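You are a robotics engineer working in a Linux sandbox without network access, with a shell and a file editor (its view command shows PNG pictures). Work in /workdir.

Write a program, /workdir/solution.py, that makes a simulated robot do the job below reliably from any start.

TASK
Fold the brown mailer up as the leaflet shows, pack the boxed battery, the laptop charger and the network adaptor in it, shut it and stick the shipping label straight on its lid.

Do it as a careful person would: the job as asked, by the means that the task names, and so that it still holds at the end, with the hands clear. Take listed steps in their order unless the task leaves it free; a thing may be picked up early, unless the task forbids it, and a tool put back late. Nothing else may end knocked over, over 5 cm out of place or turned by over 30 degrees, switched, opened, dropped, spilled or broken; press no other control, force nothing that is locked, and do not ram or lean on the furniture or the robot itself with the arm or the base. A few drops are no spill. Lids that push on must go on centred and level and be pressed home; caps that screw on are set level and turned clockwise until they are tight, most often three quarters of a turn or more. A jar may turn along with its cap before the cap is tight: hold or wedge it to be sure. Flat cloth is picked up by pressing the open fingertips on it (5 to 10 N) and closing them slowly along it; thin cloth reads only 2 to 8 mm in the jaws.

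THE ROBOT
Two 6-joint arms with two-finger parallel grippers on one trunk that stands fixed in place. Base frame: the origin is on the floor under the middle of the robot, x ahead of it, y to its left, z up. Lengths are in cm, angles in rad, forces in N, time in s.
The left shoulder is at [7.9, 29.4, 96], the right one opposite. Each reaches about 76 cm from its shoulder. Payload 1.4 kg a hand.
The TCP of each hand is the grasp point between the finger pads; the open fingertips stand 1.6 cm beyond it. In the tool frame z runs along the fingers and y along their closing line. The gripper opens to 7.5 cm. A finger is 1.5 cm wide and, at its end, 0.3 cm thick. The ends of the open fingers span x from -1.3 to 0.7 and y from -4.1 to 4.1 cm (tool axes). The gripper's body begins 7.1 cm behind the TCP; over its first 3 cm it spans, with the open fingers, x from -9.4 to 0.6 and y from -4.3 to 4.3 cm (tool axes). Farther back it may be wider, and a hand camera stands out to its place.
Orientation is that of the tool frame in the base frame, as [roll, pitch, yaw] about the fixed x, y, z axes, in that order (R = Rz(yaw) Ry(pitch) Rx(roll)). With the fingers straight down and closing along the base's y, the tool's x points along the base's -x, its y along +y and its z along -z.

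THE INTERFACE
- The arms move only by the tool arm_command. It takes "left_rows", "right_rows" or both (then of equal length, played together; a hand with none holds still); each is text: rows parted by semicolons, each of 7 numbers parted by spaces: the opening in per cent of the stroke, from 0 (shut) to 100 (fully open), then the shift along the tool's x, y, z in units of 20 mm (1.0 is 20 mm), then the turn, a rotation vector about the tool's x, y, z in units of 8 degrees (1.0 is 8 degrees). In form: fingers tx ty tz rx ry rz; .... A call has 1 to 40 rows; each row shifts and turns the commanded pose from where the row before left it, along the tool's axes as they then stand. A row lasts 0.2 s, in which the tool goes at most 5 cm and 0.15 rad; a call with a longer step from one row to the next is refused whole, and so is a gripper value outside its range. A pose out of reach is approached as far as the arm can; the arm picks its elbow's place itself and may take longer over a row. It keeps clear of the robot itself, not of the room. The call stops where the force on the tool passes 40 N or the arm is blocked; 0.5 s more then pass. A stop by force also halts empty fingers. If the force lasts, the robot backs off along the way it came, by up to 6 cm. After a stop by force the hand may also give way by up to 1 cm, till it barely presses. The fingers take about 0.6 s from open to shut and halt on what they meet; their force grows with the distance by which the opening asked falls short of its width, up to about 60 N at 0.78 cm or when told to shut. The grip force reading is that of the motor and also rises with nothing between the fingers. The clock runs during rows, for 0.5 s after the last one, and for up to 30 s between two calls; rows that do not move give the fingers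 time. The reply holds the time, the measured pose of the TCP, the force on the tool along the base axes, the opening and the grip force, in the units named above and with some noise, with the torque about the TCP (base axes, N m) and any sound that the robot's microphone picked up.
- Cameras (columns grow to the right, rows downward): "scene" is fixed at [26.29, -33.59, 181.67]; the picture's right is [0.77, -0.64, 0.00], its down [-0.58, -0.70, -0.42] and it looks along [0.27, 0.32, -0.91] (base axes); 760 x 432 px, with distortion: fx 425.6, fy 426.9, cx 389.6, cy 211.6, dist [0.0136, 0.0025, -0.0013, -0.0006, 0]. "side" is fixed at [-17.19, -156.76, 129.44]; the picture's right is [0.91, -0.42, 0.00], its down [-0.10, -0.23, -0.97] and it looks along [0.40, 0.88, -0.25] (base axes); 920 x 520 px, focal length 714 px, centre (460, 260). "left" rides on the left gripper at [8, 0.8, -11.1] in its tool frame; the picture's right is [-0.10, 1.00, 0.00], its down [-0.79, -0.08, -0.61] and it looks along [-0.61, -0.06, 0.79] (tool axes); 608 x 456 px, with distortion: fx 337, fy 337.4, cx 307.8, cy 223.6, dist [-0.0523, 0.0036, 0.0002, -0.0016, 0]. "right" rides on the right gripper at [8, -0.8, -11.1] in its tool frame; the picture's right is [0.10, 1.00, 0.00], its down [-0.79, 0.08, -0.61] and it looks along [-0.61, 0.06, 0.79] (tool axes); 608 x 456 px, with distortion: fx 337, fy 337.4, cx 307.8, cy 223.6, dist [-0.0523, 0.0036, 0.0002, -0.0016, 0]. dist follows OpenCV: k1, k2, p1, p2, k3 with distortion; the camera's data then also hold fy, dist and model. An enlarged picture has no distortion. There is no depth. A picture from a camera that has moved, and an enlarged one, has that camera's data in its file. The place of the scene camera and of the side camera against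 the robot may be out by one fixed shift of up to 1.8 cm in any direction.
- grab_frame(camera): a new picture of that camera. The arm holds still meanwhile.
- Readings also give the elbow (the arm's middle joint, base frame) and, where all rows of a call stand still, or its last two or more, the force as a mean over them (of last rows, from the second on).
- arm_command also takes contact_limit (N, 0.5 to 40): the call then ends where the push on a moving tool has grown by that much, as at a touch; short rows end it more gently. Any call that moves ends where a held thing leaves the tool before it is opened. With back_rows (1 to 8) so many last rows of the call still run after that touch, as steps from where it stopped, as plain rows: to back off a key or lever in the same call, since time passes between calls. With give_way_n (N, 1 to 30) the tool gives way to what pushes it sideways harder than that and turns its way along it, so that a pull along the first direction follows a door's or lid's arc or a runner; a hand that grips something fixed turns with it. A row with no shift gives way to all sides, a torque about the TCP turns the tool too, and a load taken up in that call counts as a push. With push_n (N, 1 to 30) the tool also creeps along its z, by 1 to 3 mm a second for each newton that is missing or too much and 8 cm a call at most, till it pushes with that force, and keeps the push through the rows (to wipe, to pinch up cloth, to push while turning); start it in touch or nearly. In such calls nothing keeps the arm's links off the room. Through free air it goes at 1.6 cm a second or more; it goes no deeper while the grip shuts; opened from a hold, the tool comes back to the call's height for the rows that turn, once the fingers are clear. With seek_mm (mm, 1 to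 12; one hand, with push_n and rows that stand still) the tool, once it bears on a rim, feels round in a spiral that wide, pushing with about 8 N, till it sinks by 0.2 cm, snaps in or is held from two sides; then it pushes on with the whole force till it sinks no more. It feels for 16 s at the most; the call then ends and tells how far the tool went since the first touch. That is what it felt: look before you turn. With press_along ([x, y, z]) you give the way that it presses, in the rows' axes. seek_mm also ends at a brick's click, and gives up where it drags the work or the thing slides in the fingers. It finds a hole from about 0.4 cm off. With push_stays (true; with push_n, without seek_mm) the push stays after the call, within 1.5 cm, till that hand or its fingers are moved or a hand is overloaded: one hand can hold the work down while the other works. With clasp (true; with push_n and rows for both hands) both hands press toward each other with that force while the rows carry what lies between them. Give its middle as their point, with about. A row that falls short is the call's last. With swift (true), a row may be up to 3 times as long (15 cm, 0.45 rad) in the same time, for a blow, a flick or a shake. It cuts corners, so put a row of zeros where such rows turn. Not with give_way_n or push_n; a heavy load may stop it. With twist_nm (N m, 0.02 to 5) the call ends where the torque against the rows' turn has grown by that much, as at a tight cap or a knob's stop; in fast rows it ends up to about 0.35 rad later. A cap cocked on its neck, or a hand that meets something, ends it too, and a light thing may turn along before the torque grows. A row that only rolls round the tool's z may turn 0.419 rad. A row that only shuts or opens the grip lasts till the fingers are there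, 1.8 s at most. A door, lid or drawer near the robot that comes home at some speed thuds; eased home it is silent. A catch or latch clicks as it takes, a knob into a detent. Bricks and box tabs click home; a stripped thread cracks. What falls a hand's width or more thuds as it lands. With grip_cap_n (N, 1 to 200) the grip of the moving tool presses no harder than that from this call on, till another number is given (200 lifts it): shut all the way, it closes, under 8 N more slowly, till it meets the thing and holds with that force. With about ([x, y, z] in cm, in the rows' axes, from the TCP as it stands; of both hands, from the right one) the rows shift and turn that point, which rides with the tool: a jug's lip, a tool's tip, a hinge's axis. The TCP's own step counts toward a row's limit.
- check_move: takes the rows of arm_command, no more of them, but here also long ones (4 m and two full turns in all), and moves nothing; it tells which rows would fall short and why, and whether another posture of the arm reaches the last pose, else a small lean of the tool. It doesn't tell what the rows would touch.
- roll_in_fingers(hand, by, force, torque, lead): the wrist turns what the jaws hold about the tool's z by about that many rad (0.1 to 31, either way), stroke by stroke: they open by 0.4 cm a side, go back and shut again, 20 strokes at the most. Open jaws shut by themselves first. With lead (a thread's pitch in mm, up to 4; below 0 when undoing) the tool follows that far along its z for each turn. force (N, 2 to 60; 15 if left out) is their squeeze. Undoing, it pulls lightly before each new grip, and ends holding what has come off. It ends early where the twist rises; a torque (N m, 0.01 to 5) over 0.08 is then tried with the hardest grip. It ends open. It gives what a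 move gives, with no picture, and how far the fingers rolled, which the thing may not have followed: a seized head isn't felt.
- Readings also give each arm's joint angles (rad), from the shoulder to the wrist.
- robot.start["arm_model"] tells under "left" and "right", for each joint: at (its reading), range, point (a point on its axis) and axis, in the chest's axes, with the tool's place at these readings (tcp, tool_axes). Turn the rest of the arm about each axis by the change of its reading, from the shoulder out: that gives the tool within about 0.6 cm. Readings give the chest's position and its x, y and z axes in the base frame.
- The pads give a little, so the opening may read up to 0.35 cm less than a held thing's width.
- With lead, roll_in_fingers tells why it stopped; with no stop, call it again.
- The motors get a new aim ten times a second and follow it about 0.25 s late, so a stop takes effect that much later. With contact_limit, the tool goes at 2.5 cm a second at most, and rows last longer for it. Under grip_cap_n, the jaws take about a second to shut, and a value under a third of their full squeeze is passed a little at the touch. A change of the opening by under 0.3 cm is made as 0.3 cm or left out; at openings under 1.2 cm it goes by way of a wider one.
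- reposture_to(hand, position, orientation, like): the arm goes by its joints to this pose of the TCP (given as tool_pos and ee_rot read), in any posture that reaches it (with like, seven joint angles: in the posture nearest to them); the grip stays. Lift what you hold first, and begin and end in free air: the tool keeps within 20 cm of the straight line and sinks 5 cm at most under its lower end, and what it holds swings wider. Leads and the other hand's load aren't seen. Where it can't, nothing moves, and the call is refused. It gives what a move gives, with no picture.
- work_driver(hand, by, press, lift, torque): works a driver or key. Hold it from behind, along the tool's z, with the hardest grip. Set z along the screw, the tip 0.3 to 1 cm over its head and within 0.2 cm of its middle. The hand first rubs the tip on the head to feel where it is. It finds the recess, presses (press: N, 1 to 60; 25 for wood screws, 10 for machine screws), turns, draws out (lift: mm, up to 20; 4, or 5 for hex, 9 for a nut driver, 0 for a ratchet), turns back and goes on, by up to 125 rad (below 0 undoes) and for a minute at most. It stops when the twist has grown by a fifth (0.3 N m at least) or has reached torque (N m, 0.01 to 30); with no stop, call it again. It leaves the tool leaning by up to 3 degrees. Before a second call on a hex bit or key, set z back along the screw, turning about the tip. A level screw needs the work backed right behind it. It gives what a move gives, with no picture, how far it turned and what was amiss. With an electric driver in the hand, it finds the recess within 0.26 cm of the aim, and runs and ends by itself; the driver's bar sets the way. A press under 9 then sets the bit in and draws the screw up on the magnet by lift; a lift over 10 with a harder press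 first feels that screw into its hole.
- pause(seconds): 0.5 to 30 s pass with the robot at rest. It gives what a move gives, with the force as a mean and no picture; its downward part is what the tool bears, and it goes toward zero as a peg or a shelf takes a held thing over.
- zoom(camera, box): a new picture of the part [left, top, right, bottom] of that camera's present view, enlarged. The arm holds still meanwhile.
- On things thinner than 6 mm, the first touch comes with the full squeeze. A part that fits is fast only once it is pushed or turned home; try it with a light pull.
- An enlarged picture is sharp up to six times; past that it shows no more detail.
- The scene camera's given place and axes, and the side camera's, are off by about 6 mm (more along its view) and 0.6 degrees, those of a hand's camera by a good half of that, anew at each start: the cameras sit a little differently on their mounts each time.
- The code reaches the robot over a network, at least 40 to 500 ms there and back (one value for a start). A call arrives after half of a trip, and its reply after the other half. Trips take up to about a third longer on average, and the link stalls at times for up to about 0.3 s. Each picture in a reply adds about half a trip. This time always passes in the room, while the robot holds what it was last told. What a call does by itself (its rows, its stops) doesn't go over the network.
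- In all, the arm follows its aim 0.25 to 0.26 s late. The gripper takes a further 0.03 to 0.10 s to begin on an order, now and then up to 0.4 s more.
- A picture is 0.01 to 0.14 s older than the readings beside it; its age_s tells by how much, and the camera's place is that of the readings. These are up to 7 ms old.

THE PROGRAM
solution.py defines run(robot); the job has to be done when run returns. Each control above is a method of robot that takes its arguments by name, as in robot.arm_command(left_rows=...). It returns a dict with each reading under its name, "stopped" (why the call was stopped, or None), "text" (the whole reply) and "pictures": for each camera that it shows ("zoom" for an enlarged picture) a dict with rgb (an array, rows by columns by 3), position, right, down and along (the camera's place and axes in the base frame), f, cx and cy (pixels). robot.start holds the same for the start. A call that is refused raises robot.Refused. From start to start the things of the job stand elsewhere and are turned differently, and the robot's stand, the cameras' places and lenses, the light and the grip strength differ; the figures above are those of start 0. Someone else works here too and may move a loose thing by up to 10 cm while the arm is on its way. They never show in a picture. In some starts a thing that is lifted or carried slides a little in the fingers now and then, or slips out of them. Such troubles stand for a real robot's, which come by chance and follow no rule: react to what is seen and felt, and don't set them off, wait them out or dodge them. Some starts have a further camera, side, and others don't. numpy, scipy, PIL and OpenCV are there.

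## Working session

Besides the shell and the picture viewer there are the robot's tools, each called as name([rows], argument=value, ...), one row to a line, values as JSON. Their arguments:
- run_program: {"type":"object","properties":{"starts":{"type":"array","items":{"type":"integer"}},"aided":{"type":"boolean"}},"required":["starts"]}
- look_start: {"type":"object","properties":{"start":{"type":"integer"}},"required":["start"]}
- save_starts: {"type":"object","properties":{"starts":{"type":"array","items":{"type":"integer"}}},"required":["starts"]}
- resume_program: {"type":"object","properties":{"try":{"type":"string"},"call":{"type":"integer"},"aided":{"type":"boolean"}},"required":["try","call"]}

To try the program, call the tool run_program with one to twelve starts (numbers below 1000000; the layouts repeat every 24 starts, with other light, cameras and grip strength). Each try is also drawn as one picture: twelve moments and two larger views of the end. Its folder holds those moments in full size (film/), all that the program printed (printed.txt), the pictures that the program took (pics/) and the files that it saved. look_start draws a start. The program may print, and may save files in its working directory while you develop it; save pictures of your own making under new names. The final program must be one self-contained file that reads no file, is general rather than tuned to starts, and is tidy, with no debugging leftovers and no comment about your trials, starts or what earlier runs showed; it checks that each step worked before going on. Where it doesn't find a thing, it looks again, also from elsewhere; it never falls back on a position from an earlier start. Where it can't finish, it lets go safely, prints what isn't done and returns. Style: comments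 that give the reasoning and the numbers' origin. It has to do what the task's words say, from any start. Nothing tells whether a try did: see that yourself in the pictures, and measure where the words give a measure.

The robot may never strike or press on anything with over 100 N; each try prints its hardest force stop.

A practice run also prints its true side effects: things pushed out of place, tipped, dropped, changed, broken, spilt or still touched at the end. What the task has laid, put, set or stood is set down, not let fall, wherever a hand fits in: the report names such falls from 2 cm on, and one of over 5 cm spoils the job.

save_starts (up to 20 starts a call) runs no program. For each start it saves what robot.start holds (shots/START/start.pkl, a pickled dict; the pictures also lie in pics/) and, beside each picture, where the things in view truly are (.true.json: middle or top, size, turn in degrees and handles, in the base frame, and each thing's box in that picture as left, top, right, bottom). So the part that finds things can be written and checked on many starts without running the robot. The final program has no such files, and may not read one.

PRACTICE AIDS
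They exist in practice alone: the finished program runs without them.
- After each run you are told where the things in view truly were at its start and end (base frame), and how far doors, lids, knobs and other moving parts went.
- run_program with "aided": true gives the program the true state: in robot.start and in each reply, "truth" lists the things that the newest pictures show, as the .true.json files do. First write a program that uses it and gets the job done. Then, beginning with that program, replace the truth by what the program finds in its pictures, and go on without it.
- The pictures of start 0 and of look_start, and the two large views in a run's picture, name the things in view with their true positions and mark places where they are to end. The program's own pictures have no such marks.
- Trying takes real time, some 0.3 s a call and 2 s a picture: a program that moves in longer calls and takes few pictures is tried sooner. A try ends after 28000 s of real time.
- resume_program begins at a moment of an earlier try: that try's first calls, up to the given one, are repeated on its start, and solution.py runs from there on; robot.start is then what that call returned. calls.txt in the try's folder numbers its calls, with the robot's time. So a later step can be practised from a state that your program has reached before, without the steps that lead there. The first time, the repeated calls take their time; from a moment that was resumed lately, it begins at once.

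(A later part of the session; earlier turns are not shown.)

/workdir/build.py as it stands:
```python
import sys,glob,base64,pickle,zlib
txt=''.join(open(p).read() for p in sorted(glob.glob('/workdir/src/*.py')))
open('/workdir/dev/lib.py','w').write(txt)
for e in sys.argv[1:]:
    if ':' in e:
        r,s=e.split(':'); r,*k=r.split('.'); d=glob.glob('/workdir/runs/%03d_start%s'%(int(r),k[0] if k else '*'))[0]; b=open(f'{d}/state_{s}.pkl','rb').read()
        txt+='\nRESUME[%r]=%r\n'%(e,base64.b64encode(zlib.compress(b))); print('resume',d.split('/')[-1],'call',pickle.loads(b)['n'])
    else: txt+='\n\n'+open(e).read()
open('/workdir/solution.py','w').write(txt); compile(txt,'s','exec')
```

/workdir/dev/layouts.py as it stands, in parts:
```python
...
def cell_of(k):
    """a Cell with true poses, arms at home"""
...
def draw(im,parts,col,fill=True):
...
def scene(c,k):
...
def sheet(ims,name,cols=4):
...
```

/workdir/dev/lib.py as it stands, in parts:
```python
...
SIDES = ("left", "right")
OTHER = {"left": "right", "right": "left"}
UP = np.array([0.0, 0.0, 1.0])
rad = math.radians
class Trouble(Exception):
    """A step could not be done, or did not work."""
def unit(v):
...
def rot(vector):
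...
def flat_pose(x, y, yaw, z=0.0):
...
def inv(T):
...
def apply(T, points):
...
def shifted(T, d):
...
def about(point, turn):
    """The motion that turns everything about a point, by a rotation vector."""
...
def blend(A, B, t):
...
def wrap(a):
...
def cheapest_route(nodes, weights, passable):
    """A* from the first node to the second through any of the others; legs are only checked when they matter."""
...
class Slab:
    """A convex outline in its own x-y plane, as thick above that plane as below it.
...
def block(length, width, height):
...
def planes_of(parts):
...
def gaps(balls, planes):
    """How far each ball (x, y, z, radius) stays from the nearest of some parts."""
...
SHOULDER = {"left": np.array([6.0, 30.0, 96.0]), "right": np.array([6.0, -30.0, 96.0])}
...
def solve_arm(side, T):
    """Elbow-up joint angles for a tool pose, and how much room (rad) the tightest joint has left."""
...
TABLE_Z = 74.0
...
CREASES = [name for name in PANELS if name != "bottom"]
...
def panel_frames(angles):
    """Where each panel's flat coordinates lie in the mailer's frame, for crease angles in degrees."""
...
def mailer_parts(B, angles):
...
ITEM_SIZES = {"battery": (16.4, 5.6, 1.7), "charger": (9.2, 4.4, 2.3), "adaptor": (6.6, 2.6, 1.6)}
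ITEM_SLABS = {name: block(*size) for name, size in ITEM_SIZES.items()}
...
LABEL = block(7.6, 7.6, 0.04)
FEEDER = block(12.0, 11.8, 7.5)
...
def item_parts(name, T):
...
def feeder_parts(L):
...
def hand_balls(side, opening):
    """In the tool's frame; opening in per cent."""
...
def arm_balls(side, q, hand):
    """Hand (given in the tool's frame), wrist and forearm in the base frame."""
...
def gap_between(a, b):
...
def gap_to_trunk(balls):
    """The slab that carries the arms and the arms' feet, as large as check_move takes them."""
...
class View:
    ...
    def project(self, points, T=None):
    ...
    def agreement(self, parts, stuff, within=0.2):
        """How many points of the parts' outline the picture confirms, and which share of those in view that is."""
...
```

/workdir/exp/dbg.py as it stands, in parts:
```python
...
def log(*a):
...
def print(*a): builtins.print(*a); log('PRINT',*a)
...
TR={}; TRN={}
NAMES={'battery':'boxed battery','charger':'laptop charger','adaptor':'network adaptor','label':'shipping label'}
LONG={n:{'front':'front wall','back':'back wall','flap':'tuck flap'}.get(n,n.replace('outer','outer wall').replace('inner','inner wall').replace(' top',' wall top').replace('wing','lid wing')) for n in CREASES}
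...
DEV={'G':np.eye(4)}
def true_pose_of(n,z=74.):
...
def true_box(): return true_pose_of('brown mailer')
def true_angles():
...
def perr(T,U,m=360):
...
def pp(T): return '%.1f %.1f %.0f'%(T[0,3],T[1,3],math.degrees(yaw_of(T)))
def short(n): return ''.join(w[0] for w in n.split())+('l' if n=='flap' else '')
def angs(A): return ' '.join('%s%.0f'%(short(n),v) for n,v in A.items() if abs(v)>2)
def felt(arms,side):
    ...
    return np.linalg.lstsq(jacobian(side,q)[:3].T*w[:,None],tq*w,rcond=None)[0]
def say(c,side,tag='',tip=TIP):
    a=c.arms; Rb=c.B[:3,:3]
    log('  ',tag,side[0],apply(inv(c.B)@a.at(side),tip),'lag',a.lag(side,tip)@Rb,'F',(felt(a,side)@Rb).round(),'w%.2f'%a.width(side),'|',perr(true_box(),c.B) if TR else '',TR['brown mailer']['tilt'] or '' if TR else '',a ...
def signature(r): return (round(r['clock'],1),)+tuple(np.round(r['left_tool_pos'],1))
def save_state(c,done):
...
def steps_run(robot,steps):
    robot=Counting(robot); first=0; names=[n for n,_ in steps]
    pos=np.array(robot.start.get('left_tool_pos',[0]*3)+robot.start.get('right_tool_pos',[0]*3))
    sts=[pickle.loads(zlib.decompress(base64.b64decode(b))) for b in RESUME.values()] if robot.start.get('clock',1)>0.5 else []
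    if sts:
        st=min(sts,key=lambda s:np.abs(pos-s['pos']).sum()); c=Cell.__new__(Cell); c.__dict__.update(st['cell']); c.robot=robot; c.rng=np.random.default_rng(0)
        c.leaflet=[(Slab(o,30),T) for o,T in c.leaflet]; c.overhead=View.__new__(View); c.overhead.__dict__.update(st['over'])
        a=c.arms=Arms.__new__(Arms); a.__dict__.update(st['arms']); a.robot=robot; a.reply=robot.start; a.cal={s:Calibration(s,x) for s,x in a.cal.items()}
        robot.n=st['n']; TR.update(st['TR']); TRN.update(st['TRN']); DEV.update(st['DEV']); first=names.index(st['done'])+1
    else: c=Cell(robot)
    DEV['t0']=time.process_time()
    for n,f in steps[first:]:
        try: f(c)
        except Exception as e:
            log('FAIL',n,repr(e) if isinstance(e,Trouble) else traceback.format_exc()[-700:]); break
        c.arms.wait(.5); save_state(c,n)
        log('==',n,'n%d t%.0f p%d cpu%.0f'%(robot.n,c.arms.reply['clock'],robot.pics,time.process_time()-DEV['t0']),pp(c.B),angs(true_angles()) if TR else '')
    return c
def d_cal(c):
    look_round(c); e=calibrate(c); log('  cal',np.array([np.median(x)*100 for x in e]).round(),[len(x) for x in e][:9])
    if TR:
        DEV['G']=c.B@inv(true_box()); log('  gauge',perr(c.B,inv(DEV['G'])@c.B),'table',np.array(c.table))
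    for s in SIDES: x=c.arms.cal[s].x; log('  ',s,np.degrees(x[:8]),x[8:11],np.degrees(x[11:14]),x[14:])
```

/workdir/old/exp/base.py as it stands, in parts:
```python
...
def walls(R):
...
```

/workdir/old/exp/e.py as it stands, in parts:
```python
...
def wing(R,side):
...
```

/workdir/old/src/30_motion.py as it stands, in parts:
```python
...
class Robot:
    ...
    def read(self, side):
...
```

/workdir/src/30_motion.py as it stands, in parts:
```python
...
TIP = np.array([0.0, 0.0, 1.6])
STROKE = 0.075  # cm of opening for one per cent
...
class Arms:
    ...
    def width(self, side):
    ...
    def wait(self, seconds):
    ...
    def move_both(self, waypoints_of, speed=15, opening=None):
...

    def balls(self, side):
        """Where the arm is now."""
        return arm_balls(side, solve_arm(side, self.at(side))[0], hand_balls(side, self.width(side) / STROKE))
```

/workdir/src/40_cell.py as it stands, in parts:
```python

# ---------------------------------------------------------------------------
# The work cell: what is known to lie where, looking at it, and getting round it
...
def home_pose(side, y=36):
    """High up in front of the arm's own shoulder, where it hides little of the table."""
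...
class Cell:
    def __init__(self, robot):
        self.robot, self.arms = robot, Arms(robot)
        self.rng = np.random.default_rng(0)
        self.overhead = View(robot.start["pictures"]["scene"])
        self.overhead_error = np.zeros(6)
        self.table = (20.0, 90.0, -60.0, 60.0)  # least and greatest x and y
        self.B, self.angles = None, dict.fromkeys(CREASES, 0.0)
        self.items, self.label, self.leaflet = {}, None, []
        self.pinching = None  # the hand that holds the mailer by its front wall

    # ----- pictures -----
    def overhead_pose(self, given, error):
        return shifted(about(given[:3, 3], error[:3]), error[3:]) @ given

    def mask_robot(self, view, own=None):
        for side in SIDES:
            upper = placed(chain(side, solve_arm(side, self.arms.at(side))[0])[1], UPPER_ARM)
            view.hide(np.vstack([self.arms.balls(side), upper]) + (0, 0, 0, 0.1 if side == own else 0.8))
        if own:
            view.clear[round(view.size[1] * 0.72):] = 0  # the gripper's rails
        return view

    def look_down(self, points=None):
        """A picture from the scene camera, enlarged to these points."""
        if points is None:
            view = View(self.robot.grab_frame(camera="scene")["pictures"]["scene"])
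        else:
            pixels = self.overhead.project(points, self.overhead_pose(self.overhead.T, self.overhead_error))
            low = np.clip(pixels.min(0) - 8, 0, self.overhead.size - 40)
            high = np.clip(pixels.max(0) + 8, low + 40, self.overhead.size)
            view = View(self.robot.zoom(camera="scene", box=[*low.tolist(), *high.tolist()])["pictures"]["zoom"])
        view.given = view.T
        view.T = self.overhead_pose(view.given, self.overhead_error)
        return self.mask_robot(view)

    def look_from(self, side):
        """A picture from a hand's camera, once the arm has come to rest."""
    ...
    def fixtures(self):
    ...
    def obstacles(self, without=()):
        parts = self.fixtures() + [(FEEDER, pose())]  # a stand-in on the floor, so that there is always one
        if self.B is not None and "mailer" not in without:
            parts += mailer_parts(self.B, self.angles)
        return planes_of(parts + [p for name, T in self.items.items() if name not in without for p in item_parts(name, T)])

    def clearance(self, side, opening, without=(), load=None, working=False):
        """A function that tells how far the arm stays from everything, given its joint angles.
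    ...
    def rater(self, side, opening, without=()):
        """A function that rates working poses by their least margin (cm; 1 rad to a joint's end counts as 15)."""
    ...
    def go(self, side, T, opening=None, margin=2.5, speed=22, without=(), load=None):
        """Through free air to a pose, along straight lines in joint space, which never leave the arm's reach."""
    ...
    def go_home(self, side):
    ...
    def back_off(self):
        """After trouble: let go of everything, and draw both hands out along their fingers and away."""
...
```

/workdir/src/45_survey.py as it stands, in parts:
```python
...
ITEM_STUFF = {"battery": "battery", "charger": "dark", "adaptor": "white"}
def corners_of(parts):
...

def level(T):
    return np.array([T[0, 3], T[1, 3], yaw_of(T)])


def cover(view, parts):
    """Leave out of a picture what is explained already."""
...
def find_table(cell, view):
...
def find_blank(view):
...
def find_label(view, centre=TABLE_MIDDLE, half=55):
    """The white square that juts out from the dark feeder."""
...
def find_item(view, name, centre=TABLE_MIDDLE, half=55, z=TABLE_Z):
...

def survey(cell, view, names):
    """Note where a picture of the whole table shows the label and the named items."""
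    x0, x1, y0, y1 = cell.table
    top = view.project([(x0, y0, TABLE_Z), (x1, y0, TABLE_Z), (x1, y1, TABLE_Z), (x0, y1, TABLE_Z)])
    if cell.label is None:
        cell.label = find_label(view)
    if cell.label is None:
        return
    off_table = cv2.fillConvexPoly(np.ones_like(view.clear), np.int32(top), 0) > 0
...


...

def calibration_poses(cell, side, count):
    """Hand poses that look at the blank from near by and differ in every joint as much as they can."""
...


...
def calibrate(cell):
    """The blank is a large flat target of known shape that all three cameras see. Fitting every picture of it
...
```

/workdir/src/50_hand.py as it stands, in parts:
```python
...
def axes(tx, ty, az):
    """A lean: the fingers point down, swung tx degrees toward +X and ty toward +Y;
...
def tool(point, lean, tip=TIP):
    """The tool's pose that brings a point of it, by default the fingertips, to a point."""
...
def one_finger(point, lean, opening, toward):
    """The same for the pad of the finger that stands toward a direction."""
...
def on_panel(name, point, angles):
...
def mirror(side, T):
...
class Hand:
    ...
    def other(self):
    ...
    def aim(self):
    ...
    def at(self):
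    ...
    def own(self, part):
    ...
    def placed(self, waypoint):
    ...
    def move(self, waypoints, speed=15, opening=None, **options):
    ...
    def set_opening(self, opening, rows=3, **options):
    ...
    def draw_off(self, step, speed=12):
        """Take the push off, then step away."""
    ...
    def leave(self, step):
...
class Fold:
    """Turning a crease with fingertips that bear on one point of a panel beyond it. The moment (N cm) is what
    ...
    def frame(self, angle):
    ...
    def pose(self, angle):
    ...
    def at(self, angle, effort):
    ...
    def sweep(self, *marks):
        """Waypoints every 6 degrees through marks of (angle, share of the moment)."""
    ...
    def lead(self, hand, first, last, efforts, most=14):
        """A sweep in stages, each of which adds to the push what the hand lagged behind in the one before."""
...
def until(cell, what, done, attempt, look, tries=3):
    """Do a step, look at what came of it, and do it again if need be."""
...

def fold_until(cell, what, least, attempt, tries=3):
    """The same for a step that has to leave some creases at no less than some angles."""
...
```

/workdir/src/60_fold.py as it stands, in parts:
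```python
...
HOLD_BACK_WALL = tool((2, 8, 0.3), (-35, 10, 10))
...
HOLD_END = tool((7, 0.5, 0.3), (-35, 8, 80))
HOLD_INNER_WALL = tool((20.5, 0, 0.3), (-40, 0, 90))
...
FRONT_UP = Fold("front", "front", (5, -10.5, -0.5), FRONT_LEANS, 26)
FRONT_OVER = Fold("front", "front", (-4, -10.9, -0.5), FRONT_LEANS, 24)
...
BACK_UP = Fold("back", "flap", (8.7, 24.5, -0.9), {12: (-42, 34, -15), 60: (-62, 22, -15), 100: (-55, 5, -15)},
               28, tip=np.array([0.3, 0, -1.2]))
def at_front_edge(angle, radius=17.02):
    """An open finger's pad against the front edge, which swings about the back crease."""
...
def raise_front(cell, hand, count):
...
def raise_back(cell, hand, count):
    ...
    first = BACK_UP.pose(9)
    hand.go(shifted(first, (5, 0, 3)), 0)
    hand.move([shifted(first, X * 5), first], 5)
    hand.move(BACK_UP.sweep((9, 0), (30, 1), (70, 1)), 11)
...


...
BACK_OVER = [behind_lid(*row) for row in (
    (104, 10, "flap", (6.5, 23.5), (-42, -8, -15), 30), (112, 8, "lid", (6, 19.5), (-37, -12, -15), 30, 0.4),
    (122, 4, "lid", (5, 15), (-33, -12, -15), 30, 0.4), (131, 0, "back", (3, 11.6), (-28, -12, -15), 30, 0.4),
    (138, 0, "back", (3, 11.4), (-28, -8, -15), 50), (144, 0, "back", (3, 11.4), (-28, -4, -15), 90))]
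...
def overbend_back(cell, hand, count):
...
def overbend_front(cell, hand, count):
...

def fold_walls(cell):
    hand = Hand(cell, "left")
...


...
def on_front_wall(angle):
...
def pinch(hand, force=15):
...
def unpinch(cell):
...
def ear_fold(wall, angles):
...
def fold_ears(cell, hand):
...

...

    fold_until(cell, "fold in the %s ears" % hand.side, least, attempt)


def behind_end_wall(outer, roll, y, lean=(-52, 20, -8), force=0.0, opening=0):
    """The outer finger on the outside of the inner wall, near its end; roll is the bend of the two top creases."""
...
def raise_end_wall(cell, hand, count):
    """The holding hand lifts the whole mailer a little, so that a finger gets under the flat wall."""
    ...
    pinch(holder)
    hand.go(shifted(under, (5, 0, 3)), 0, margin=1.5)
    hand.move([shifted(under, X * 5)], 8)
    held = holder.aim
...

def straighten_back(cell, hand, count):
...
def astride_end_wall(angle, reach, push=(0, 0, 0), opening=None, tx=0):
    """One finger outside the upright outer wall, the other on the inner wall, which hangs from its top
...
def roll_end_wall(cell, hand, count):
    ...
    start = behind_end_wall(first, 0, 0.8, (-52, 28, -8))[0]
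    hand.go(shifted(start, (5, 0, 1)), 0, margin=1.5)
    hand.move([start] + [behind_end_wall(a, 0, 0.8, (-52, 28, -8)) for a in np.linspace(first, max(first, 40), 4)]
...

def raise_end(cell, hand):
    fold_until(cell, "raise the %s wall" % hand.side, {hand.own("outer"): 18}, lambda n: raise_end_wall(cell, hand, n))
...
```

```bash
cd /workdir; cat > src/53_items.py <<'E'


# ---------------------------------------------------------------------------
# Handling the battery, the charger and the adaptor
# ---------------------------------------------------------------------------
GRIP_FORCE = 20  # enough for their weight, and gentle on the battery's carton
# The hand's camera sees the whole of an item from here (given in the frame of the grasp).
OVER_GRASP = pose(p=(4, 0, -12))


class Floor:
    """How far each point of the table lies from some parts and balls, seen from above."""

    def __init__(self, cell, parts, balls=()):
        self.table, free = cell.table, np.ones((280, 280), np.uint8)
        for slab, T in parts:
            cv2.fillConvexPoly(free, cv2.convexHull(self.pixels(apply(T, slab.corners))), 0)
        for ball in balls:
            cv2.circle(free, self.pixels(ball).tolist(), math.ceil(2 * ball[3]), 0, -1)
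        self.map = cv2.distanceTransform(free, cv2.DIST_L2, 5) / 2

    @staticmethod
    def pixels(points):
        return np.int32(np.clip(np.round((points[..., :2] + (0, 70)) * 2), 0, 279))

    def gap(self, points):
        u, v = self.pixels(points).T
        return float(self.map[v, u].min())

    def inside(self, points):
        """How far points lie from the table's edge."""
        x0, x1, y0, y1 = self.table
        return min((points[..., :2] - (x0, y0)).min(), ((x1, y1) - points[..., :2]).min())


def rim_of(parts):
    return np.vstack([apply(T, slab.rim) for slab, T in parts])


def other_items(cell, name):
    return [part for other, T in cell.items.items() if other != name for part in item_parts(other, T)]


def square_round(T, half):
    return T[:3, 3] + np.array([(-1, -1, 0), (1, -1, 0), (1, 1, 0), (-1, 1, 0)]) * half


def same_way_round(T, like):
    return T if T[:3, 0] @ like[:3, 0] > 0 else T @ flat_pose(0, 0, math.pi)


def locate(cell, name):
    """Look for an item where it was, and else all over the table."""
    if name in cell.items:
        last = cell.items.pop(name)
        view = cell.look_down(square_round(last, 22))
        mask_known(cell, view)
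        T = find_item(view, name, last[:2, 3], 13)
        if T is not None:
            cell.items[name] = same_way_round(T, last)
            return
    if cell.pinching:
        unpinch(cell)
    look_for(cell, lambda: name in cell.items, lambda view: survey(cell, view, [name]))
    if name not in cell.items:
        raise Trouble("the %s is nowhere to be seen" % name)


def grasps(name):
    """Across the item's middle, with the fingertips 0.7 cm above its underside; a slight lean is best."""
    return [(flat_pose(0, 0, turn) @ tool((0, 0, 0.7), (-lean, 0, 90)), abs(lean - 15) * 0.02)
            for lean in range(-10, 41, 10) for turn in (0, math.pi)]


def wide_enough(name):
    return min(100, (ITEM_SIZES[name][1] + 2.4) / STROKE)


def pick_options(cell, name, T):
    """(margin, side, grasp) for the ways in which an item that lies at T can be picked up."""
    options = []
    for side in SIDES:
        rate = cell.rater(side, wide_enough(name), [name])
        for G, cost in grasps(name):
            margin = rate([T @ G, shifted(T @ G, UP * 3), T @ G @ OVER_GRASP])
            if margin > 0.6:
                options.append((min(margin, 2.5) - cost, side, G))
    return sorted(options, key=lambda option: -option[0])


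def reaching(side, point, turn):
    """Shut fingertips at a point, leaning away from the shoulder only as far as the reach asks for."""
    out = (point - SHOULDER[side]) * (1, 1, 0)
    sine = np.clip((np.linalg.norm(out) - 47) / 25.6, 0.15, 0.9)
    return tool(point, frame(unit(out) * sine - UP * math.sqrt(1 - sine ** 2), -out) @ rot(UP * rad(turn)))


def nudge(cell, name):
    """Push an item that can't be grasped where it lies a little way toward a place where it can."""
    T, (length, width, _) = cell.items[name], ITEM_SIZES[name]
    floor, best = Floor(cell, cell.fixtures() + mailer_parts(cell.B, cell.angles)), (0.3, None)
    for heading in np.radians(np.arange(0, 360, 30)):
        way = rot(UP * heading) @ X
        behind = 1 / max(abs(way[0]) / length * 2, abs(way[1]) / width * 2)
        after = T @ pose(p=way * 6)
        rim = rim_of(item_parts(name, after))
        if floor.inside(rim) < 2 or floor.gap(rim) < 1:
            continue
        points = apply(T, [UP * 0.6 - way * (behind + 2.5), UP * 0.6 + way * (6 - behind)])
        nearer = min(np.linalg.norm((T[:3, 3] - s)[:2]) for s in SHOULDER.values()) \
            - min(np.linalg.norm((after[:3, 3] - s)[:2]) for s in SHOULDER.values())
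        worth = 0.1 * nearer + max([option[0] for option in pick_options(cell, name, after)], default=0)
        for side, turn in itertools.product(SIDES, (0, 90, -90)):
            poses = [reaching(side, point, turn) for point in points]
            margin = cell.rater(side, 0, [name])([shifted(poses[0], UP * 4), *poses])
            if margin > 0.5 and min(margin, 1.5) + worth > best[0]:
                best = (min(margin, 1.5) + worth, side, poses)
    if best[1] is None:
        raise Trouble("the %s is out of reach" % name)
    _, side, (start, end) = best
    cell.go(side, shifted(start, UP * 4), 0)
    cell.arms.move(side, [start, end, end, blend(end, start, 0.4), shifted(blend(end, start, 0.4), UP * 4)], 5)
    cell.go_home(side)


def pick_up(cell, name, side, G):
    """Grasp and lift an item, after a last look from close by."""
    arms, last = cell.arms, cell.items[name]
    cell.go(side, last @ G @ OVER_GRASP, wide_enough(name))
    T = find_item(cell.look_from(side), name, last[:2, 3], 4)
    if T is None or np.linalg.norm(same_way_round(T, last) - last) > 2.5:
        raise Trouble("the %s is not where it was" % name)
    cell.items[name] = same_way_round(T, last)
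    T = cell.items[name] @ G
    arms.move(side, [T @ pose(p=-UP * 3)], 10)
    push = arms.settle(side)
    arms.move(side, [(T, push)], 6)
    arms.set_opening(side, 0, 7, grip_cap_n=GRIP_FORCE)
    say(Hand(cell, side), "grip " + name)
    if min(abs(arms.width(side) + 0.15 - size) for size in ITEM_SIZES[name][1:]) > 0.5:
        raise Trouble("the %s is not between the fingers" % name)
    cell.holding = side
    del cell.items[name]
    arms.move(side, [shifted(T, UP * 2.8)], 6, carrying=True)


def as_load(name, G):
    return placed(inv(G), np.column_stack([rim_of(item_parts(name, pose()))[::2],
                                           np.full(len(ITEM_SLABS[name].rim[::2]), ITEM_SIZES[name][2] / 2)]))


def let_go(cell, side, opening):
    cell.holding = None
    cell.arms.set_opening(side, opening)
    cell.arms.move(side, [shifted(cell.arms.aim[side], UP * 9)], 7)


def put_aside(cell, name, busy, wanted):
    """Move an item to a handy place off the busy floor and, if that can be, off the floor that will be wanted."""
    T, options = cell.items[name], pick_options(cell, name, cell.items[name])
    if not options:
        return nudge(cell, name)
    taken = Floor(cell, cell.fixtures() + other_items(cell, name))
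    spots = []
    for x, y, yaw in itertools.product(range(24, 62, 3), range(-57, 58, 3), np.radians((0, 45, 90, 135))):
        spot = flat_pose(x, y, yaw, TABLE_Z)
        rim = rim_of(item_parts(name, spot))
        room = min(busy.gap(rim), taken.gap(rim) - 1.5, busy.inside(rim))
        if room > 2:
            spots.append((min(room, 4) + min(wanted.gap(rim), 2) - 0.05 * np.linalg.norm(spot - T), spot))
    for _, spot in sorted(spots, key=lambda spot: -spot[0])[:150]:
        # It has to be easy to pick up again.
        if max([option[0] for option in pick_options(cell, name, spot)], default=0) < 1.8:
            continue
        for (_, side, G), goal in itertools.product(options[:8], (spot, spot @ flat_pose(0, 0, math.pi))):
            if cell.rater(side, wide_enough(name), [name])([goal @ G, shifted(goal @ G, UP * 9)]) > 1:
                pick_up(cell, name, side, G)
                cell.go(side, shifted(goal @ G, UP * 2.8), margin=1.8, speed=14, load=as_load(name, G))
                cell.arms.move(side, [goal @ G] * 2, 5, carrying=True)
                let_go(cell, side, wide_enough(name))
                cell.items[name] = goal
                return cell.go_home(side)
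    raise Trouble("there is no place for the %s" % name)
E
cat > src/56_place.py <<'E'


# ---------------------------------------------------------------------------
# Making room: before each step the mailer is brought to a place where the
# hands can do that step, and the items are moved out of their way
# ---------------------------------------------------------------------------
PIVOT = pose(p=(0, 3, 0))  # the blank needs the least room when it turns about this point
NOTCH = np.array([11.9, 12.45, 0.1])  # between a back ear and a wing, where the gap just takes the shut fingertips
NOTCH_MOUTH = np.array([15.5, 12.6, 0.1])


def low_rim(angles):
    rim = rim_of(mailer_parts(pose(), angles))[::2]
    return rim[rim[:, 2] < 9]


def work_balls(B, needs):
    """The arms at the poses that a step needs (pairs of a side and a pose), and their room to the joints' ends."""
    solved = [(side, *solve_arm(side, B @ mirror(side, T))) for side, T in needs]
    return (np.vstack([arm_balls(side, q, hand_balls(side, 20)) for side, q, _ in solved]),
            15 * min(room for _, _, room in solved))


def best_place(cell, needs):
    """The place with the best margins for a step, and what it is worth."""
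    floor, planes, rim = Floor(cell, cell.fixtures()), planes_of(cell.fixtures()), low_rim(cell.angles)

    def worth(B):
        # The front crease has to lie on the table. A finger that starts just off the table would catch on its edge.
        margin = min(floor.gap(apply(B, rim)), floor.inside(apply(B, [(-10, -4.9, 0), (10, -4.9, 0)])) + 1.5)
        if cell.angles["front"] < 10:
            margin = min(margin, abs(floor.inside(apply(B, (0, -12.9, 0)))) + 0.6)
        if margin > 0:
            balls, room = work_balls(B, needs)
            margin = min(margin, room, gap_to_trunk(balls) + 1.5, gaps(balls, planes).min())
        return min(margin, 3) - 0.02 * np.linalg.norm((level(B) - (41, 0, -math.pi / 2)) * (1, 1, 20))

    here = worth(cell.B)
    if here > 2:
        return cell.B, here
    places = [flat_pose(x, y, rad(yaw), TABLE_Z) for x in np.arange(36, 46, 1.5) for y in np.arange(-10, 18, 2.5)
              for yaw in range(-110, -64, 7)]
    best = max(places, key=worth)
    return (cell.B, here) if here > worth(best) - 0.7 else (best, worth(best))


def notches(B, signs, point=NOTCH):
    return {side: apply(B, point * (sign, 1, 1)) for side, sign in zip(SIDES, signs)}


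def slide_path(cell, goal):
    """Closely spaced poses that take the mailer to the goal, past the feeder and the leaflet."""
    floor, rim, flat = Floor(cell, cell.fixtures()), low_rim(cell.angles), cell.angles["front"] < 20
    start, end = level(cell.B @ PIVOT), level(goal @ PIVOT)

    def pose_at(node):
        return flat_pose(*node, TABLE_Z) @ inv(PIVOT)

    def margin(node):
        B = pose_at(node)
        least = min(floor.gap(apply(B, rim)), floor.inside(apply(B, (0, 6 * flat, 0))) - 2)
        if not flat:
            return least
        tips = np.array(list(notches(B, (1, -1)).values()))
        reach = cdist(tips[:, :2], [s[:2] for s in SHOULDER.values()])
        return min(least, floor.inside(tips) - 0.5, floor.gap(tips) - 3,
                   66 - min(reach.diagonal().max(), reach[::-1].diagonal().max()))

    def line(a, b):
        return np.linspace(a, b, math.ceil(np.linalg.norm((b - a)[:2]) / 1.4 + abs(b - a)[2] / 0.09) + 1)[1:]

    turn = wrap(end[2] - start[2])
    for wanted, turn in itertools.product((2.5, 1.2, 0.4), (turn, turn - math.copysign(2 * math.pi, turn))):
        end[2] = start[2] + turn
        tight = [margin(start), margin(end)]

        def free(node):
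            return margin(node) > min(wanted, *(g - 0.6 + 0.1 * np.linalg.norm((node - e) * (1, 1, 15))
                                                for g, e in zip(tight, (start, end))))

        spots = [np.array([x, y, start[2] + turn * t]) for x in range(36, 57, 4) for y in range(-12, 13, 4)
                 for t in np.linspace(0, 1, 2 + int(abs(turn) / 0.7))]
        route = cheapest_route([start, end] + list(filter(free, spots)), (1, 1, 15), lambda a, b: all(map(free, line(a, b))))
        if route:
            return [cell.B] + [pose_at(node) for a, b in zip(route, route[1:]) for node in line(a, b)]
    raise Trouble("there is no room to slide the mailer")


def slide_blank(cell, path):
    """The fingertips of both hands stand in the blank's two notches and take it along, as far as they can reach."""
    best = ((1, 0), None)
    for signs in ((1, -1), (-1, 1)):
        ways = {side: [] for side in SIDES}
        for side, turn in itertools.product(SIDES, (0, 45, -45, 90, -90)):
            rate = cell.rater(side, 0, ["mailer"])
            poses = [reaching(side, notches(B, signs, point)[side], turn)
                     for B, point in [(path[0], NOTCH_MOUTH)] + [(B, NOTCH) for B in path]]
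            ways[side].append((poses, [rate([T]) for T in poses],
                               [arm_balls(side, solve_arm(side, T)[0], hand_balls(side, 0))[::2] for T in poses]))
        for left, right in itertools.product(*ways.values()):
            apart = [gap_between(a, b) - 3 for a, b in zip(left[2], right[2])]
            margins = np.minimum.accumulate(np.min([left[1], right[1], apart], 0))
            count = int((margins > 0.8).sum())
            if (count - 1, margins[count - 1]) > best[0]:
                best = ((count - 1, margins[count - 1]), dict(zip(SIDES, (left[0][:count], right[0][:count]))))
    (count, _), poses = best
    if poses is None:
        raise Trouble("the hands can't reach the blank")
    note("slide", count, len(path), best[0][1])
    for side in SIDES:
        cell.go(side, shifted(poses[side][0], UP * 4), 0)
    if cell.look_down(corners_of(mailer_parts(cell.B, {}))).agreement(mailer_parts(cell.B, {}), "card", 0.7)[1] > 0.5:
        # They bear lightly on the table, or they might ride over the card.
        cell.arms.move_both(lambda s: [shifted(poses[s][0], UP)] + [(T, -2.5 * UP) for T in poses[s][:2]], 5)
        cell.arms.move_both(lambda s: [(T, -2.5 * UP) for T in poses[s][1:] + poses[s][-1:] * 2], 8)
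        cell.B = path[count - 1]
        say(Hand(cell, "right"), "slid")
        outward = {s: unit((poses[s][-1] - poses[OTHER[s]][-1])[:3, 3] * (1, 1, 0)) for s in SIDES}
        cell.arms.move_both(lambda s: [shifted(poses[s][-1], outward[s] * 1.5 + UP * d) for d in (0.3, 5)], 6)
    for side in SIDES:
        cell.go_home(side)


def slide_by_wall(cell, path, side):
    hand = Hand(cell, side)
    pinch(hand)
    held = on_front_wall(88)
    cell.arms.move(side, [B @ mirror(side, shifted(held, UP * 0.2)) for B in path + path[-1:] * 2], 8)
    cell.B = path[-1]
    hand.move([(held, -15 * UP)])


def make_room(cell, needs, holder=None):
    for _ in range(12):
        goal, worth = best_place(cell, needs)
        note("place", pp(cell.B), "->", pp(goal), "%.1f" % worth)
        path = [goal] if goal is cell.B else slide_path(cell, goal)
        balls = work_balls(goal, needs)[0]
        swept = [(slab, B @ T) for B in path for slab, T in mailer_parts(pose(), cell.angles) if T[2, 3] < 9]
        busy = Floor(cell, swept, balls[balls[:, 2] - balls[:, 3] < TABLE_Z + 3.5])
        in_the_way = [name for name, T in cell.items.items() if busy.gap(rim_of(item_parts(name, T))) < 1.2]
        try:
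            if in_the_way:
                unpinch(cell)
                # The ends of the blank and the hands that fold them will need this much.
                wanted = Floor(cell, [(block(68, 32, 1), goal), (block(40, 30, 1), goal @ pose(p=Y * 15))])
                name = max(in_the_way, key=lambda name: len(pick_options(cell, name, cell.items[name])) > 0)
                note("aside", name, pp(cell.items[name]))
                put_aside(cell, name, busy, wanted)
                locate(cell, name)
                continue
            if goal is cell.B:
                return
            if cell.angles["front"] < 20:
                slide_blank(cell, path)
            else:
                slide_by_wall(cell, path, cell.pinching or holder or "left")
        except Trouble as trouble:
            note("again", trouble)
            cell.back_off()
            for name in set(ITEM_SIZES) - set(cell.packed):
                locate(cell, name)
        inspect(cell, [])
    raise Trouble("could not make room for the hands")
E
cat > src/65_pack.py <<'E'


# ---------------------------------------------------------------------------
# Packing
# ---------------------------------------------------------------------------
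UPRIGHT = {"front": 89, "back": 89}
LID_BACK = Fold("lid", "lid", (7, 20.2, 0.55), {0: (-46, 52, 63)}, -24, UPRIGHT)
# Where each item is let go in the mailer's frame (x, y, z, turn): the battery fills the bottom, and the charger
# and the adaptor lie side by side on it. Beside the battery the fingers touch the walls before it is quite down.
BERTHS = {"battery": (0, 0, 0.8, 0), "charger": (-2.6, 0.2, 2.1, 0), "adaptor": (5.3, 0.2, 2.1, 90)}


def lean_lid_back(cell, hand, count):
    pinch(hand.other)
    first = LID_BACK.pose(cell.angles["lid"] + 15)
    hand.go(shifted(first, (5, -5, 2)), 0)
    hand.move([first])
    hand.move(LID_BACK.sweep((cell.angles["lid"] + 15, 0), (cell.angles["lid"], 0), (-30, 1), (-48 - 8 * count, 1.2)), 8)
    cell.arms.wait(3)
    say(hand, "apex")
    hand.move(LID_BACK.sweep((-48, 1), (-5, 0)), 12)
    cell.angles["lid"] = -20
    hand.leave((5, -6, 2))


def open_wide(cell):
    """The upright lid would be in the way of a hand that reaches into the box."""
    hand = Hand(cell, "right")
    make_room(cell, [("left", on_front_wall(88)), ("right", LID_BACK.pose(-48)), ("right", LID_BACK.pose(15))]
              + [(side, tool((0, 0, 2), (-15, 0, 90))) for side in SIDES], "left")
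    fold_until(cell, "open the lid", lambda: cell.angles["lid"] < -11, ["lid", "back"], lambda n: lean_lid_back(cell, hand, n))
    unpinch(cell)


def berth(cell, name, turn=0):
    x, y, z, yaw = BERTHS[name]
    return cell.B @ flat_pose(x, y, rad(yaw + turn), z)


def put_in(cell, name):
    arms, best = cell.arms, (-9, None)
    for (worth, side, G), turn in itertools.product(pick_options(cell, name, cell.items[name]), (0, 180)):
        T = berth(cell, name, turn) @ G
        # Inside the box the fingers have no room to spare, so the pose is rated from higher up.
        margin = min(cell.rater(side, ITEM_SIZES[name][1] / STROKE, [name])([shifted(T, UP * 3), shifted(T, UP * 9)]) + 1,
                     15 * solve_arm(side, T)[1])
        if margin > 1.1 and min(margin, 2) + worth > best[0]:
            best = (min(margin, 2) + worth, side, G, T)
    if best[1] is None:
        box = Floor(cell, [(block(46, 36, 1), cell.B)])
        return put_aside(cell, name, box, box)
    _, side, G, T = best
    pick_up(cell, name, side, G)
    # The lid leans back, so the way in is straight down from just above the walls.
    above = shifted(T, UP * (9.8 - BERTHS[name][2]) - cell.B[:3, 1] * 0.5)
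    cell.go(side, above, margin=1.5, speed=14, load=as_load(name, G))
    push = arms.settle(side, carrying=True) * (1, 1, 0)
    say(Hand(cell, side), "over")
    check_load(cell, name, side, G)
    arms.move(side, [(shifted(T, UP * 6), push), (T, push), (T, push)], 4, carrying=True)
    say(Hand(cell, side), "down")
    if arms.lag(side)[2] < -1.2:
        arms.move(side, [above], 5, carrying=True)
        raise Trouble("the %s did not go in" % name)
    let_go(cell, side, (ITEM_SIZES[name][1] + (0.35 if name == "battery" else 0.6)) / STROKE)
    cell.packed.append(name)
    check_packed(cell, name, side)
    cell.go_home(side)


def pack(cell, name):
    def attempt(count):
        locate(cell, name)
        put_in(cell, name)

    until(cell, "pack the " + name, lambda: name in cell.packed, attempt, lambda: inspect(cell, []), 8)
E
cat > src/70_close.py <<'E'


# ---------------------------------------------------------------------------
# Leaflet steps 6 to 9: tuck flap and wings are bent, and the lid is shut with
# the wings inside the end walls and the flap inside the front wall
# ---------------------------------------------------------------------------
LID_LEAN = (-63, -1, -90)
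FLAP_OVER = Fold("flap", "flap", (4, 27.2, -0.6), {0: (0, 36, -12), 90: (8, 46, -15)}, 22, {**UPRIGHT, "lid": 20})


def on_lid(angle, offset=(0, 0, 0)):
    """Pinching the lid's edge, between its hinge and the wing."""
    return about(np.array([0, 5.03, 7.45]), X * rad(angle)) @ tool(np.add((7.8, 5.05, 12), offset), LID_LEAN)


def lean_lid(hand, angle):
    hand.move([(on_lid(a), -8 * UP) for a in np.linspace(hand.cell.angles["lid"], angle, 5)[1:]], 6)
    hand.cell.angles["lid"] = angle


def hold_lid(hand):
    unpinch(hand.cell)
    angle = hand.cell.angles["lid"]
    hand.go(on_lid(angle, (9, 0, 1)), 55)
    hand.move([on_lid(angle)], 10)
    hand.set_opening(0, 4, grip_cap_n=200)
    say(hand, "lid")
    if not 0.1 < hand.arms.width(hand.side) < 0.5:
        raise Trouble("the lid is not between the fingers")
    # Bent forward, it will stand about upright by itself.
    lean_lid(hand, 30)


def release_lid(hand):
    hand.move([hand.aim])
    hand.set_opening(45)
    hand.leave((9.5, -0.5, 2))


def fold_flap(cell, hand):
    lean_lid(hand.other, 20)
    first = cell.angles["flap"] - 15
    hand.go(shifted(FLAP_OVER.pose(first), UP * 4), 0, margin=1.5)
    hand.move([FLAP_OVER.pose(first)], 10)
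    FLAP_OVER.lead(hand, first, 135, ((0, 45, 90, 140), (0.2, 0.75, 1, 1.3)))
    cell.arms.wait(3)
    say(hand, "apex")
    hand.move(FLAP_OVER.sweep((135, 1), (60, 0)), 10)
    cell.angles["flap"] = 77
    hand.draw_off((3, -3, 2))


def wing_fold(lid):
    return Fold("right wing", "right wing", (14.2, 16.6, -0.6), {0: (-68, 35, -30)}, 11, {**UPRIGHT, "lid": lid})


def fold_wing(cell, hand):
    fold, first = wing_fold(cell.angles["lid"]), min(cell.angles[hand.own("wing")] - 20, 40)
    hand.go(shifted(fold.pose(first), X * 4), 0, margin=1.5)
    hand.move([fold.pose(first)], 10)
    hand.move(fold.sweep((first, 0), (first + 40, 0.5), (90, 1), (125, 1.5)), 7)
    cell.arms.wait(2)
    say(hand, "apex")
    hand.move(fold.sweep((125, 1), (55, 0)), 10)
    cell.angles[hand.own("wing")] = 70
    hand.leave(X * 5)


def bend_flap_and_wing(cell, hand, count):
    hold_lid(hand.other)
    if cell.angles["flap"] < 60:
        fold_flap(cell, hand)
    lean_lid(hand.other, 0)
    if cell.angles[hand.own("wing")] < 55:
        fold_wing(cell, hand)
    cell.go_home(hand.side)
    release_lid(hand.other)


def bend_second_wing(cell, hand, count):
    pinch(hand.other)
    fold_wing(cell, hand)


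def astride_wing(lid, wing, effort=0.0, gap=0.0):
    """One finger on the outside of the wing and one on the back of the lid."""
    frames = panel_frames({**UPRIGHT, "lid": lid, "right wing": wing})
    p, q = apply(frames["right wing"], (13.82, 17.9, -0.2)), apply(frames["lid"], (6.8, 20, -0.3 - gap))
    across, along = unit(q - p), axes(-60, 20, 0)[:, 2]
    along = unit(along - across * (along @ across))
    x = np.cross(across, along)
    push = frames["right wing"][:3, 2] * 2.3 * effort + frames["lid"][:3, 2] * np.interp(lid, (0, 30), (0, 1))
    return tool((p + q) / 2, frame(along, x * np.sign(x[2]))), push, min(100, np.linalg.norm(q - p) / STROKE)


def astride_flap(lid, front, behind, push):
    """One finger at a point in front of the flap's crease, the other on the lid, some way behind that crease."""
    back = on_panel("lid", (0, 21.68 - behind, -0.2), {**UPRIGHT, "lid": lid})
    d = back - front
    return (tool((front + back) / 2, rot(X * math.atan2(d[2], d[1])) @ axes(-45, 0, 90)), push,
            min(100, np.linalg.norm(d) / STROKE))


def on_flap(lid, flap, beyond):
    return on_panel("flap", (0, 21.68 + beyond, -0.2), {**UPRIGHT, "lid": lid, "flap": flap})


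def lid_push(lid, force):
    return panel_frames({**UPRIGHT, "lid": lid})["lid"][:3, 2] * force


# The fingers squeeze the flap in far enough to pass the front wall, then the front one slides off it.
TUCK_START = [astride_flap(lid, on_flap(lid, flap, beyond), behind, (0, -1, -1.5))
              for lid, flap, beyond, behind in ((36, 90, 4.9, 3.6), (36, 105, 4.9, 4), (38, 118, 4.8, 4.2))]
TUCK_HOME = [astride_flap(lid, np.array(front), 4.2, lid_push(lid, force)) for lid, front, force in (
    (48, on_flap(48, 118, 4.6), 3), (58, on_flap(58, 116, 3.8), 4), (66, on_flap(66, 111, 3), 5),
    (76, (0, -5.1, 8.6), 6), (84, (0, -5.4, 8.8), 7), (90, (0, -5.5, 9), 9))]
OVER_FLAP = one_finger(on_panel("lid", (0, 18.48, -0.2), {**UPRIGHT, "lid": 30}),
                       rot(X * rad(-15)) @ axes(-45, 0, 90), 100, Y)


def shut_lid(cell, hand, count):
    """Both hands guide the wings in; then one holds them so while the other takes the flap."""
    hands, lid = {s: Hand(cell, s) for s in SIDES}, cell.angles["lid"]

    def both(waypoints, speed):
        cell.arms.move_both(lambda s: [hands[s].placed(w) for w in waypoints], speed)

    near, _, opening = astride_wing(lid, 80, 0, 0.8)
    for each in hands.values():
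        each.go(shifted(near, (8, 0, 2.4)), opening)
    both([shifted(near, (1.5, 0, 0.45))], 10)
    both([astride_wing(lid, 82, 0.5, 0.6), astride_wing(lid, 98, 1, 0.3)], 4)
    say(hand, "wings")
    both([astride_wing(a, 98, 1) for a in np.linspace(lid, 36, 4)[1:]], 4)
    say(hand, "36")
    hand.move([hand.aim], opening=100)
    hand.move([hand.aim @ pose(p=-UP * 7), shifted(OVER_FLAP, (9, 0, 6)), shifted(OVER_FLAP, (3, 0, 4)), OVER_FLAP])
    hand.move(TUCK_START, 4)
    say(hand, "flap")
    hand.other.move([hand.other.aim], opening=100)
    hand.other.draw_off(hand.other.aim[:3, 2] * -9)
    hand.move(TUCK_HOME, 4)
    cell.arms.wait(3)
    say(hand, "home")
    cell.angles.update({"lid": 91, "flap": 90, "left wing": 90, "right wing": 90})
    hand.leave(UP * 8)
    cell.go_home(hand.other.side)


def close_up(cell):
    hand = Hand(cell, "right")
    make_room(cell, [("left", on_lid(0, (9, 0, 1))), ("right", FLAP_OVER.pose(0)), ("right", FLAP_OVER.pose(135)),
                     ("right", TUCK_HOME[-1][0]), ("right", on_front_wall(88))]
              + [(side, T) for side in SIDES for T in (shifted(wing_fold(0).pose(-20), X * 4),
                                                       shifted(astride_wing(36, 98)[0], X * 6))], "left")
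    fold_until(cell, "bend the tuck flap", {"flap": 60, "right wing": 55}, ["lid"], lambda n: bend_flap_and_wing(cell, hand, n))
    fold_until(cell, "bend the left wing", {"left wing": 55}, ["lid"], lambda n: bend_second_wing(cell, hand.other, n))
    unpinch(cell)
    fold_until(cell, "shut the lid", {"lid": 86}, ["flap", "left wing", "right wing"], lambda n: shut_lid(cell, hand, n))
E
cat > src/80_label.py <<'E'


# ---------------------------------------------------------------------------
# Leaflet step 10: the label
# ---------------------------------------------------------------------------
PEEL_EDGE = -1.27  # in the label's frame; the label juts out by 2.5 cm
LABEL_PLACE = pose(p=(1.5, 0, 7.45))  # on the lid, as the leaflet draws it


def on_label(pitch, x, skew):
    """The pads at the label's free strip, which they bend up by the pitch; they may be skewed in their own plane."""
    bent = about(np.array([0, PEEL_EDGE, 0]), -X * rad(pitch))
    return bent @ about(np.array([x, PEEL_EDGE - 1.5, 0]), UP * rad(skew)) @ tool((x, PEEL_EDGE - 0.8, 0), (0, 90, 90))


def take_label(cell):
    arms = cell.arms
    view = cell.look_down(square_round(cell.label, 14))
    L = find_label(view, cell.label[:2, 3], 5)
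    L = cell.label = cell.label if L is None else L
    rate = cell.rater("right", 36, ["label"])

    def worth(skew):
        return min(2, rate([L @ on_label(30, 0, skew + d) @ pose(p=-UP * 2) for d in (-10, 20)])) - 0.02 * abs(skew)

    skew = max(range(-40, 11, 5), key=worth)
    cell.go("right", L @ on_label(30, 0, skew) @ pose(p=(2, 0, -7)), 36)
    seen = find_label(cell.look_from("right"), L[:2, 3], 2)
    note("label", skew, "%.1f" % worth(skew), perr(L, true_pose_of("label")), seen is not None and perr(seen, true_pose_of("label")))
    L = L if seen is None else seen
    for x in (0.7, 0.4, 0.1, -0.2, -0.5, -0.8):
        first = L @ on_label(30, x, skew + TWIST[0])
        arms.move("right", [first @ pose(p=-UP * 1.5), first], 5)
        push = arms.settle("right")
        arms.set_opening("right", 0, 5, grip_cap_n=200)
        for twist in TWIST[1:]:
            arms.move("right", [(L @ on_label(30, x, skew + twist), push + UP * 3)] * 2, 5)
            tip = apply(inv(L) @ arms.at("right"), TIP)
            note("  twist", x, twist, tip, arms.width("right"))
            if tip[2] > 1.5:
                arms.move("right", [shifted(L @ on_label(30, x, skew), L[:3, :3] @ (0, -2, 7))], 6)
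                return x, skew
        arms.move("right", [L @ on_label(30, x, skew)] * 3, opening=36)
    raise Trouble("the label does not come off")


TWIST = (-10, 0, 10, 20)


def stick_label(cell, x, skew, place):
    arms = cell.arms
    cell.go("right", shifted(place @ on_label(30, x, skew), UP * 6), speed=12, margin=6)
    arms.move("right", [shifted(place @ on_label(30, x, skew), UP * 1.5)], 5)
    push = arms.settle("right")
    arms.move("right", [(shifted(place @ on_label(pitch, x, skew), UP * 0.3), push) for pitch in (30, 40, 50, 58)], 4)
    T = place @ on_label(58, x, skew)
    arms.move("right", [(T, push), (T, -7 * UP)], 3)
    arms.wait(2)
    off = shifted(T, T[:3, 1] * np.sign(T[2, 1]) * 0.4)
    arms.move("right", [T, (off, None, 14), off, off])
    arms.move("right", [off @ pose(p=-UP * 5)], 3)


def press_label(cell, place):
    for x, y in itertools.product((0, -2.5, 2.5), (2.5, 0, -2.6)):
        T = place @ tool((x, y, 0), (-15, 10, 45))
        cell.arms.move("right", [shifted(T, UP * 2), T, (T, -9 * UP), (T, -9 * UP), T, shifted(T, UP * 2)], 8, 0)
E
python3 - <<'E'
import re
def sub(f,a,b,n=1):
    s=open(f).read(); assert a in s,(f,a); open(f,'w').write(s.replace(a,b) if n==0 else s.replace(a,b,n))
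sub('src/30_motion.py','''    def balls(self, side):''','''    def settle(self, side, **options):
        """Take out the arm's sag and the lag from its friction; gives the push that does it."""
        for _ in range(2):
            lag = self.lag(side)
            if np.linalg.norm(lag) > 0.15:
                self.move(side, [(self.aim[side], self.push[side][:3] + lag * (2, 2, 3.5))] * 2, **options)
        return self.push[side][:3]

    def balls(self, side):''')
sub('src/40_cell.py','''        self.pinching = None  # the hand that holds the mailer by its front wall
''','''        self.packed = []
        self.pinching = None  # the hand that holds the mailer by its front wall
        self.holding = None  # the hand that carries an item
''')
sub('src/40_cell.py','''            view.clear[round(view.size[1] * 0.72):] = 0  # the gripper's rails''','''            view.clear[max(0, round(view.c[1] + 0.31 * view.f[1])):] = 0  # the gripper's rails''')
sub('src/40_cell.py','''        self.pinching = None
        for side in SIDES:
            for _ in range(3):
                try:
''','''        self.pinching = None
        for side in SIDES:
            for _ in range(3):
                try:
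                    if self.holding == side:
                        self.holding, T = None, self.arms.aim[side]
                        if self.arms.width(side) > 1:
                            down = UP * (TABLE_Z + 0.7 - apply(T, TIP)[2])
                            self.arms.move(side, [shifted(T, down)], 3, contact_limit=12)
''')
sub('src/40_cell.py','''        parts = self.fixtures() + [(FEEDER, pose())]  # a stand-in on the floor, so that there is always one
''','''        parts = self.fixtures() + [(FEEDER, pose())]  # a stand-in on the floor, so that there is always one
        if "label" in without:
            parts = [part for part in parts if part[0] is not LABEL]
''')
# survey refactor
s=open('src/45_survey.py').read()
a=s.index('def survey('); b=s.index('def calibration_poses')
s=s[:a]+'''def mask_known(cell, view):
    """Leave out all that could be taken for an item."""
    x0, x1, y0, y1 = cell.table
    top = view.project([(x0, y0, TABLE_Z), (x1, y0, TABLE_Z), (x1, y1, TABLE_Z), (x0, y1, TABLE_Z)])
    off_table = cv2.fillConvexPoly(np.ones_like(view.clear), np.int32(top), 0) > 0
    for stuff in ITEM_STUFF.values():
        view.maps[stuff][off_table] = -1
    cover(view, [(Slab(slab.outline, 0.1), pose(p=UP * TABLE_Z)) for slab, _ in cell.leaflet] + feeder_parts(cell.label))
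    cover(view, [part for name, T in cell.items.items() for part in item_parts(name, T)])
    cover(view, [(block(19, 9.5, 2), cell.B @ pose(p=UP * 3))] if cell.packed else [])


def survey(cell, view, names):
    """Note where a picture of the table shows the named items."""
    mask_known(cell, view)
    for name in names:
        # A half hidden battery would pass for the adaptor.
        if name not in cell.items and (name != "adaptor" or "battery" in [*cell.items, *cell.packed]):
            T = find_item(view, name)
            if T is not None:
                cell.items[name] = T
                cover(view, item_parts(name, T))


def look_for(cell, found, examine):
    """Go over the table, as a whole and by halves, moving the arms about until they hide nothing."""
    for y in (36, 18, 50, 27):
        for side in sorted(SIDES, key=lambda s: -abs(cell.arms.aim[s][1, 3])):
            cell.go(side, home_pose(side, y), speed=25)
        for middle in (None, 30, -30):
            examine(cell.look_down(middle and square_round(pose(p=(48, middle, TABLE_Z)), 30)))
            if found():
                return


def look_round(cell):
    def missing():
        return ["blank"] * (cell.B is None) + ["label"] * (cell.label is None) + [n for n in ITEM_SIZES if n not in cell.items]

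    def examine(view):
        if cell.B is None and view.whole:
            find_table(cell, view)
            cell.B = find_blank(view)
        if cell.label is None:
            cell.label = find_label(view)
        if cell.label is not None:
            survey(cell, view, ITEM_SIZES)

    cell.B, cell.items, cell.label = None, {}, None
    look_for(cell, lambda: not missing(), examine)
    if missing():
        raise Trouble("not found: " + ", ".join(missing()))


'''+s[b:]
s=s.replace('''def level(T):''','''def square_round(T, half):
    return T[:3, 3] + np.array([(-1, -1, 0), (1, -1, 0), (1, 1, 0), (-1, 1, 0)]) * half


def level(T):''')
open('src/45_survey.py','w').write(s)
sub('src/53_items.py','''def square_round(T, half):
    return T[:3, 3] + np.array([(-1, -1, 0), (1, -1, 0), (1, 1, 0), (-1, 1, 0)]) * half


''','')
sub('src/40_cell.py','''        view.given = view.T
        view.T = self.overhead''','''        view.given, view.whole = view.T, points is None
        view.T = self.overhead''')
# fold_until
s=open('src/50_hand.py').read(); a=s.index('def fold_until')
s=s[:a]+'''def fold_until(cell, what, least, others, attempt, tries=3):
    """The same for a step that has to leave some creases at no less than some angles, and may move others."""
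    def done():
        return least() if callable(least) else all(cell.angles[name] >= angle for name, angle in least.items())

    until(cell, what, done, attempt, lambda: inspect(cell, others if callable(least) else [*least, *others]), tries)
'''
open('src/50_hand.py','w').write(s)
f='src/60_fold.py'
s=open(f).read(); a=s.index('def fold_walls'); b=s.index('# ------',a)
s=s[:a]+'''def wall_needs(side):
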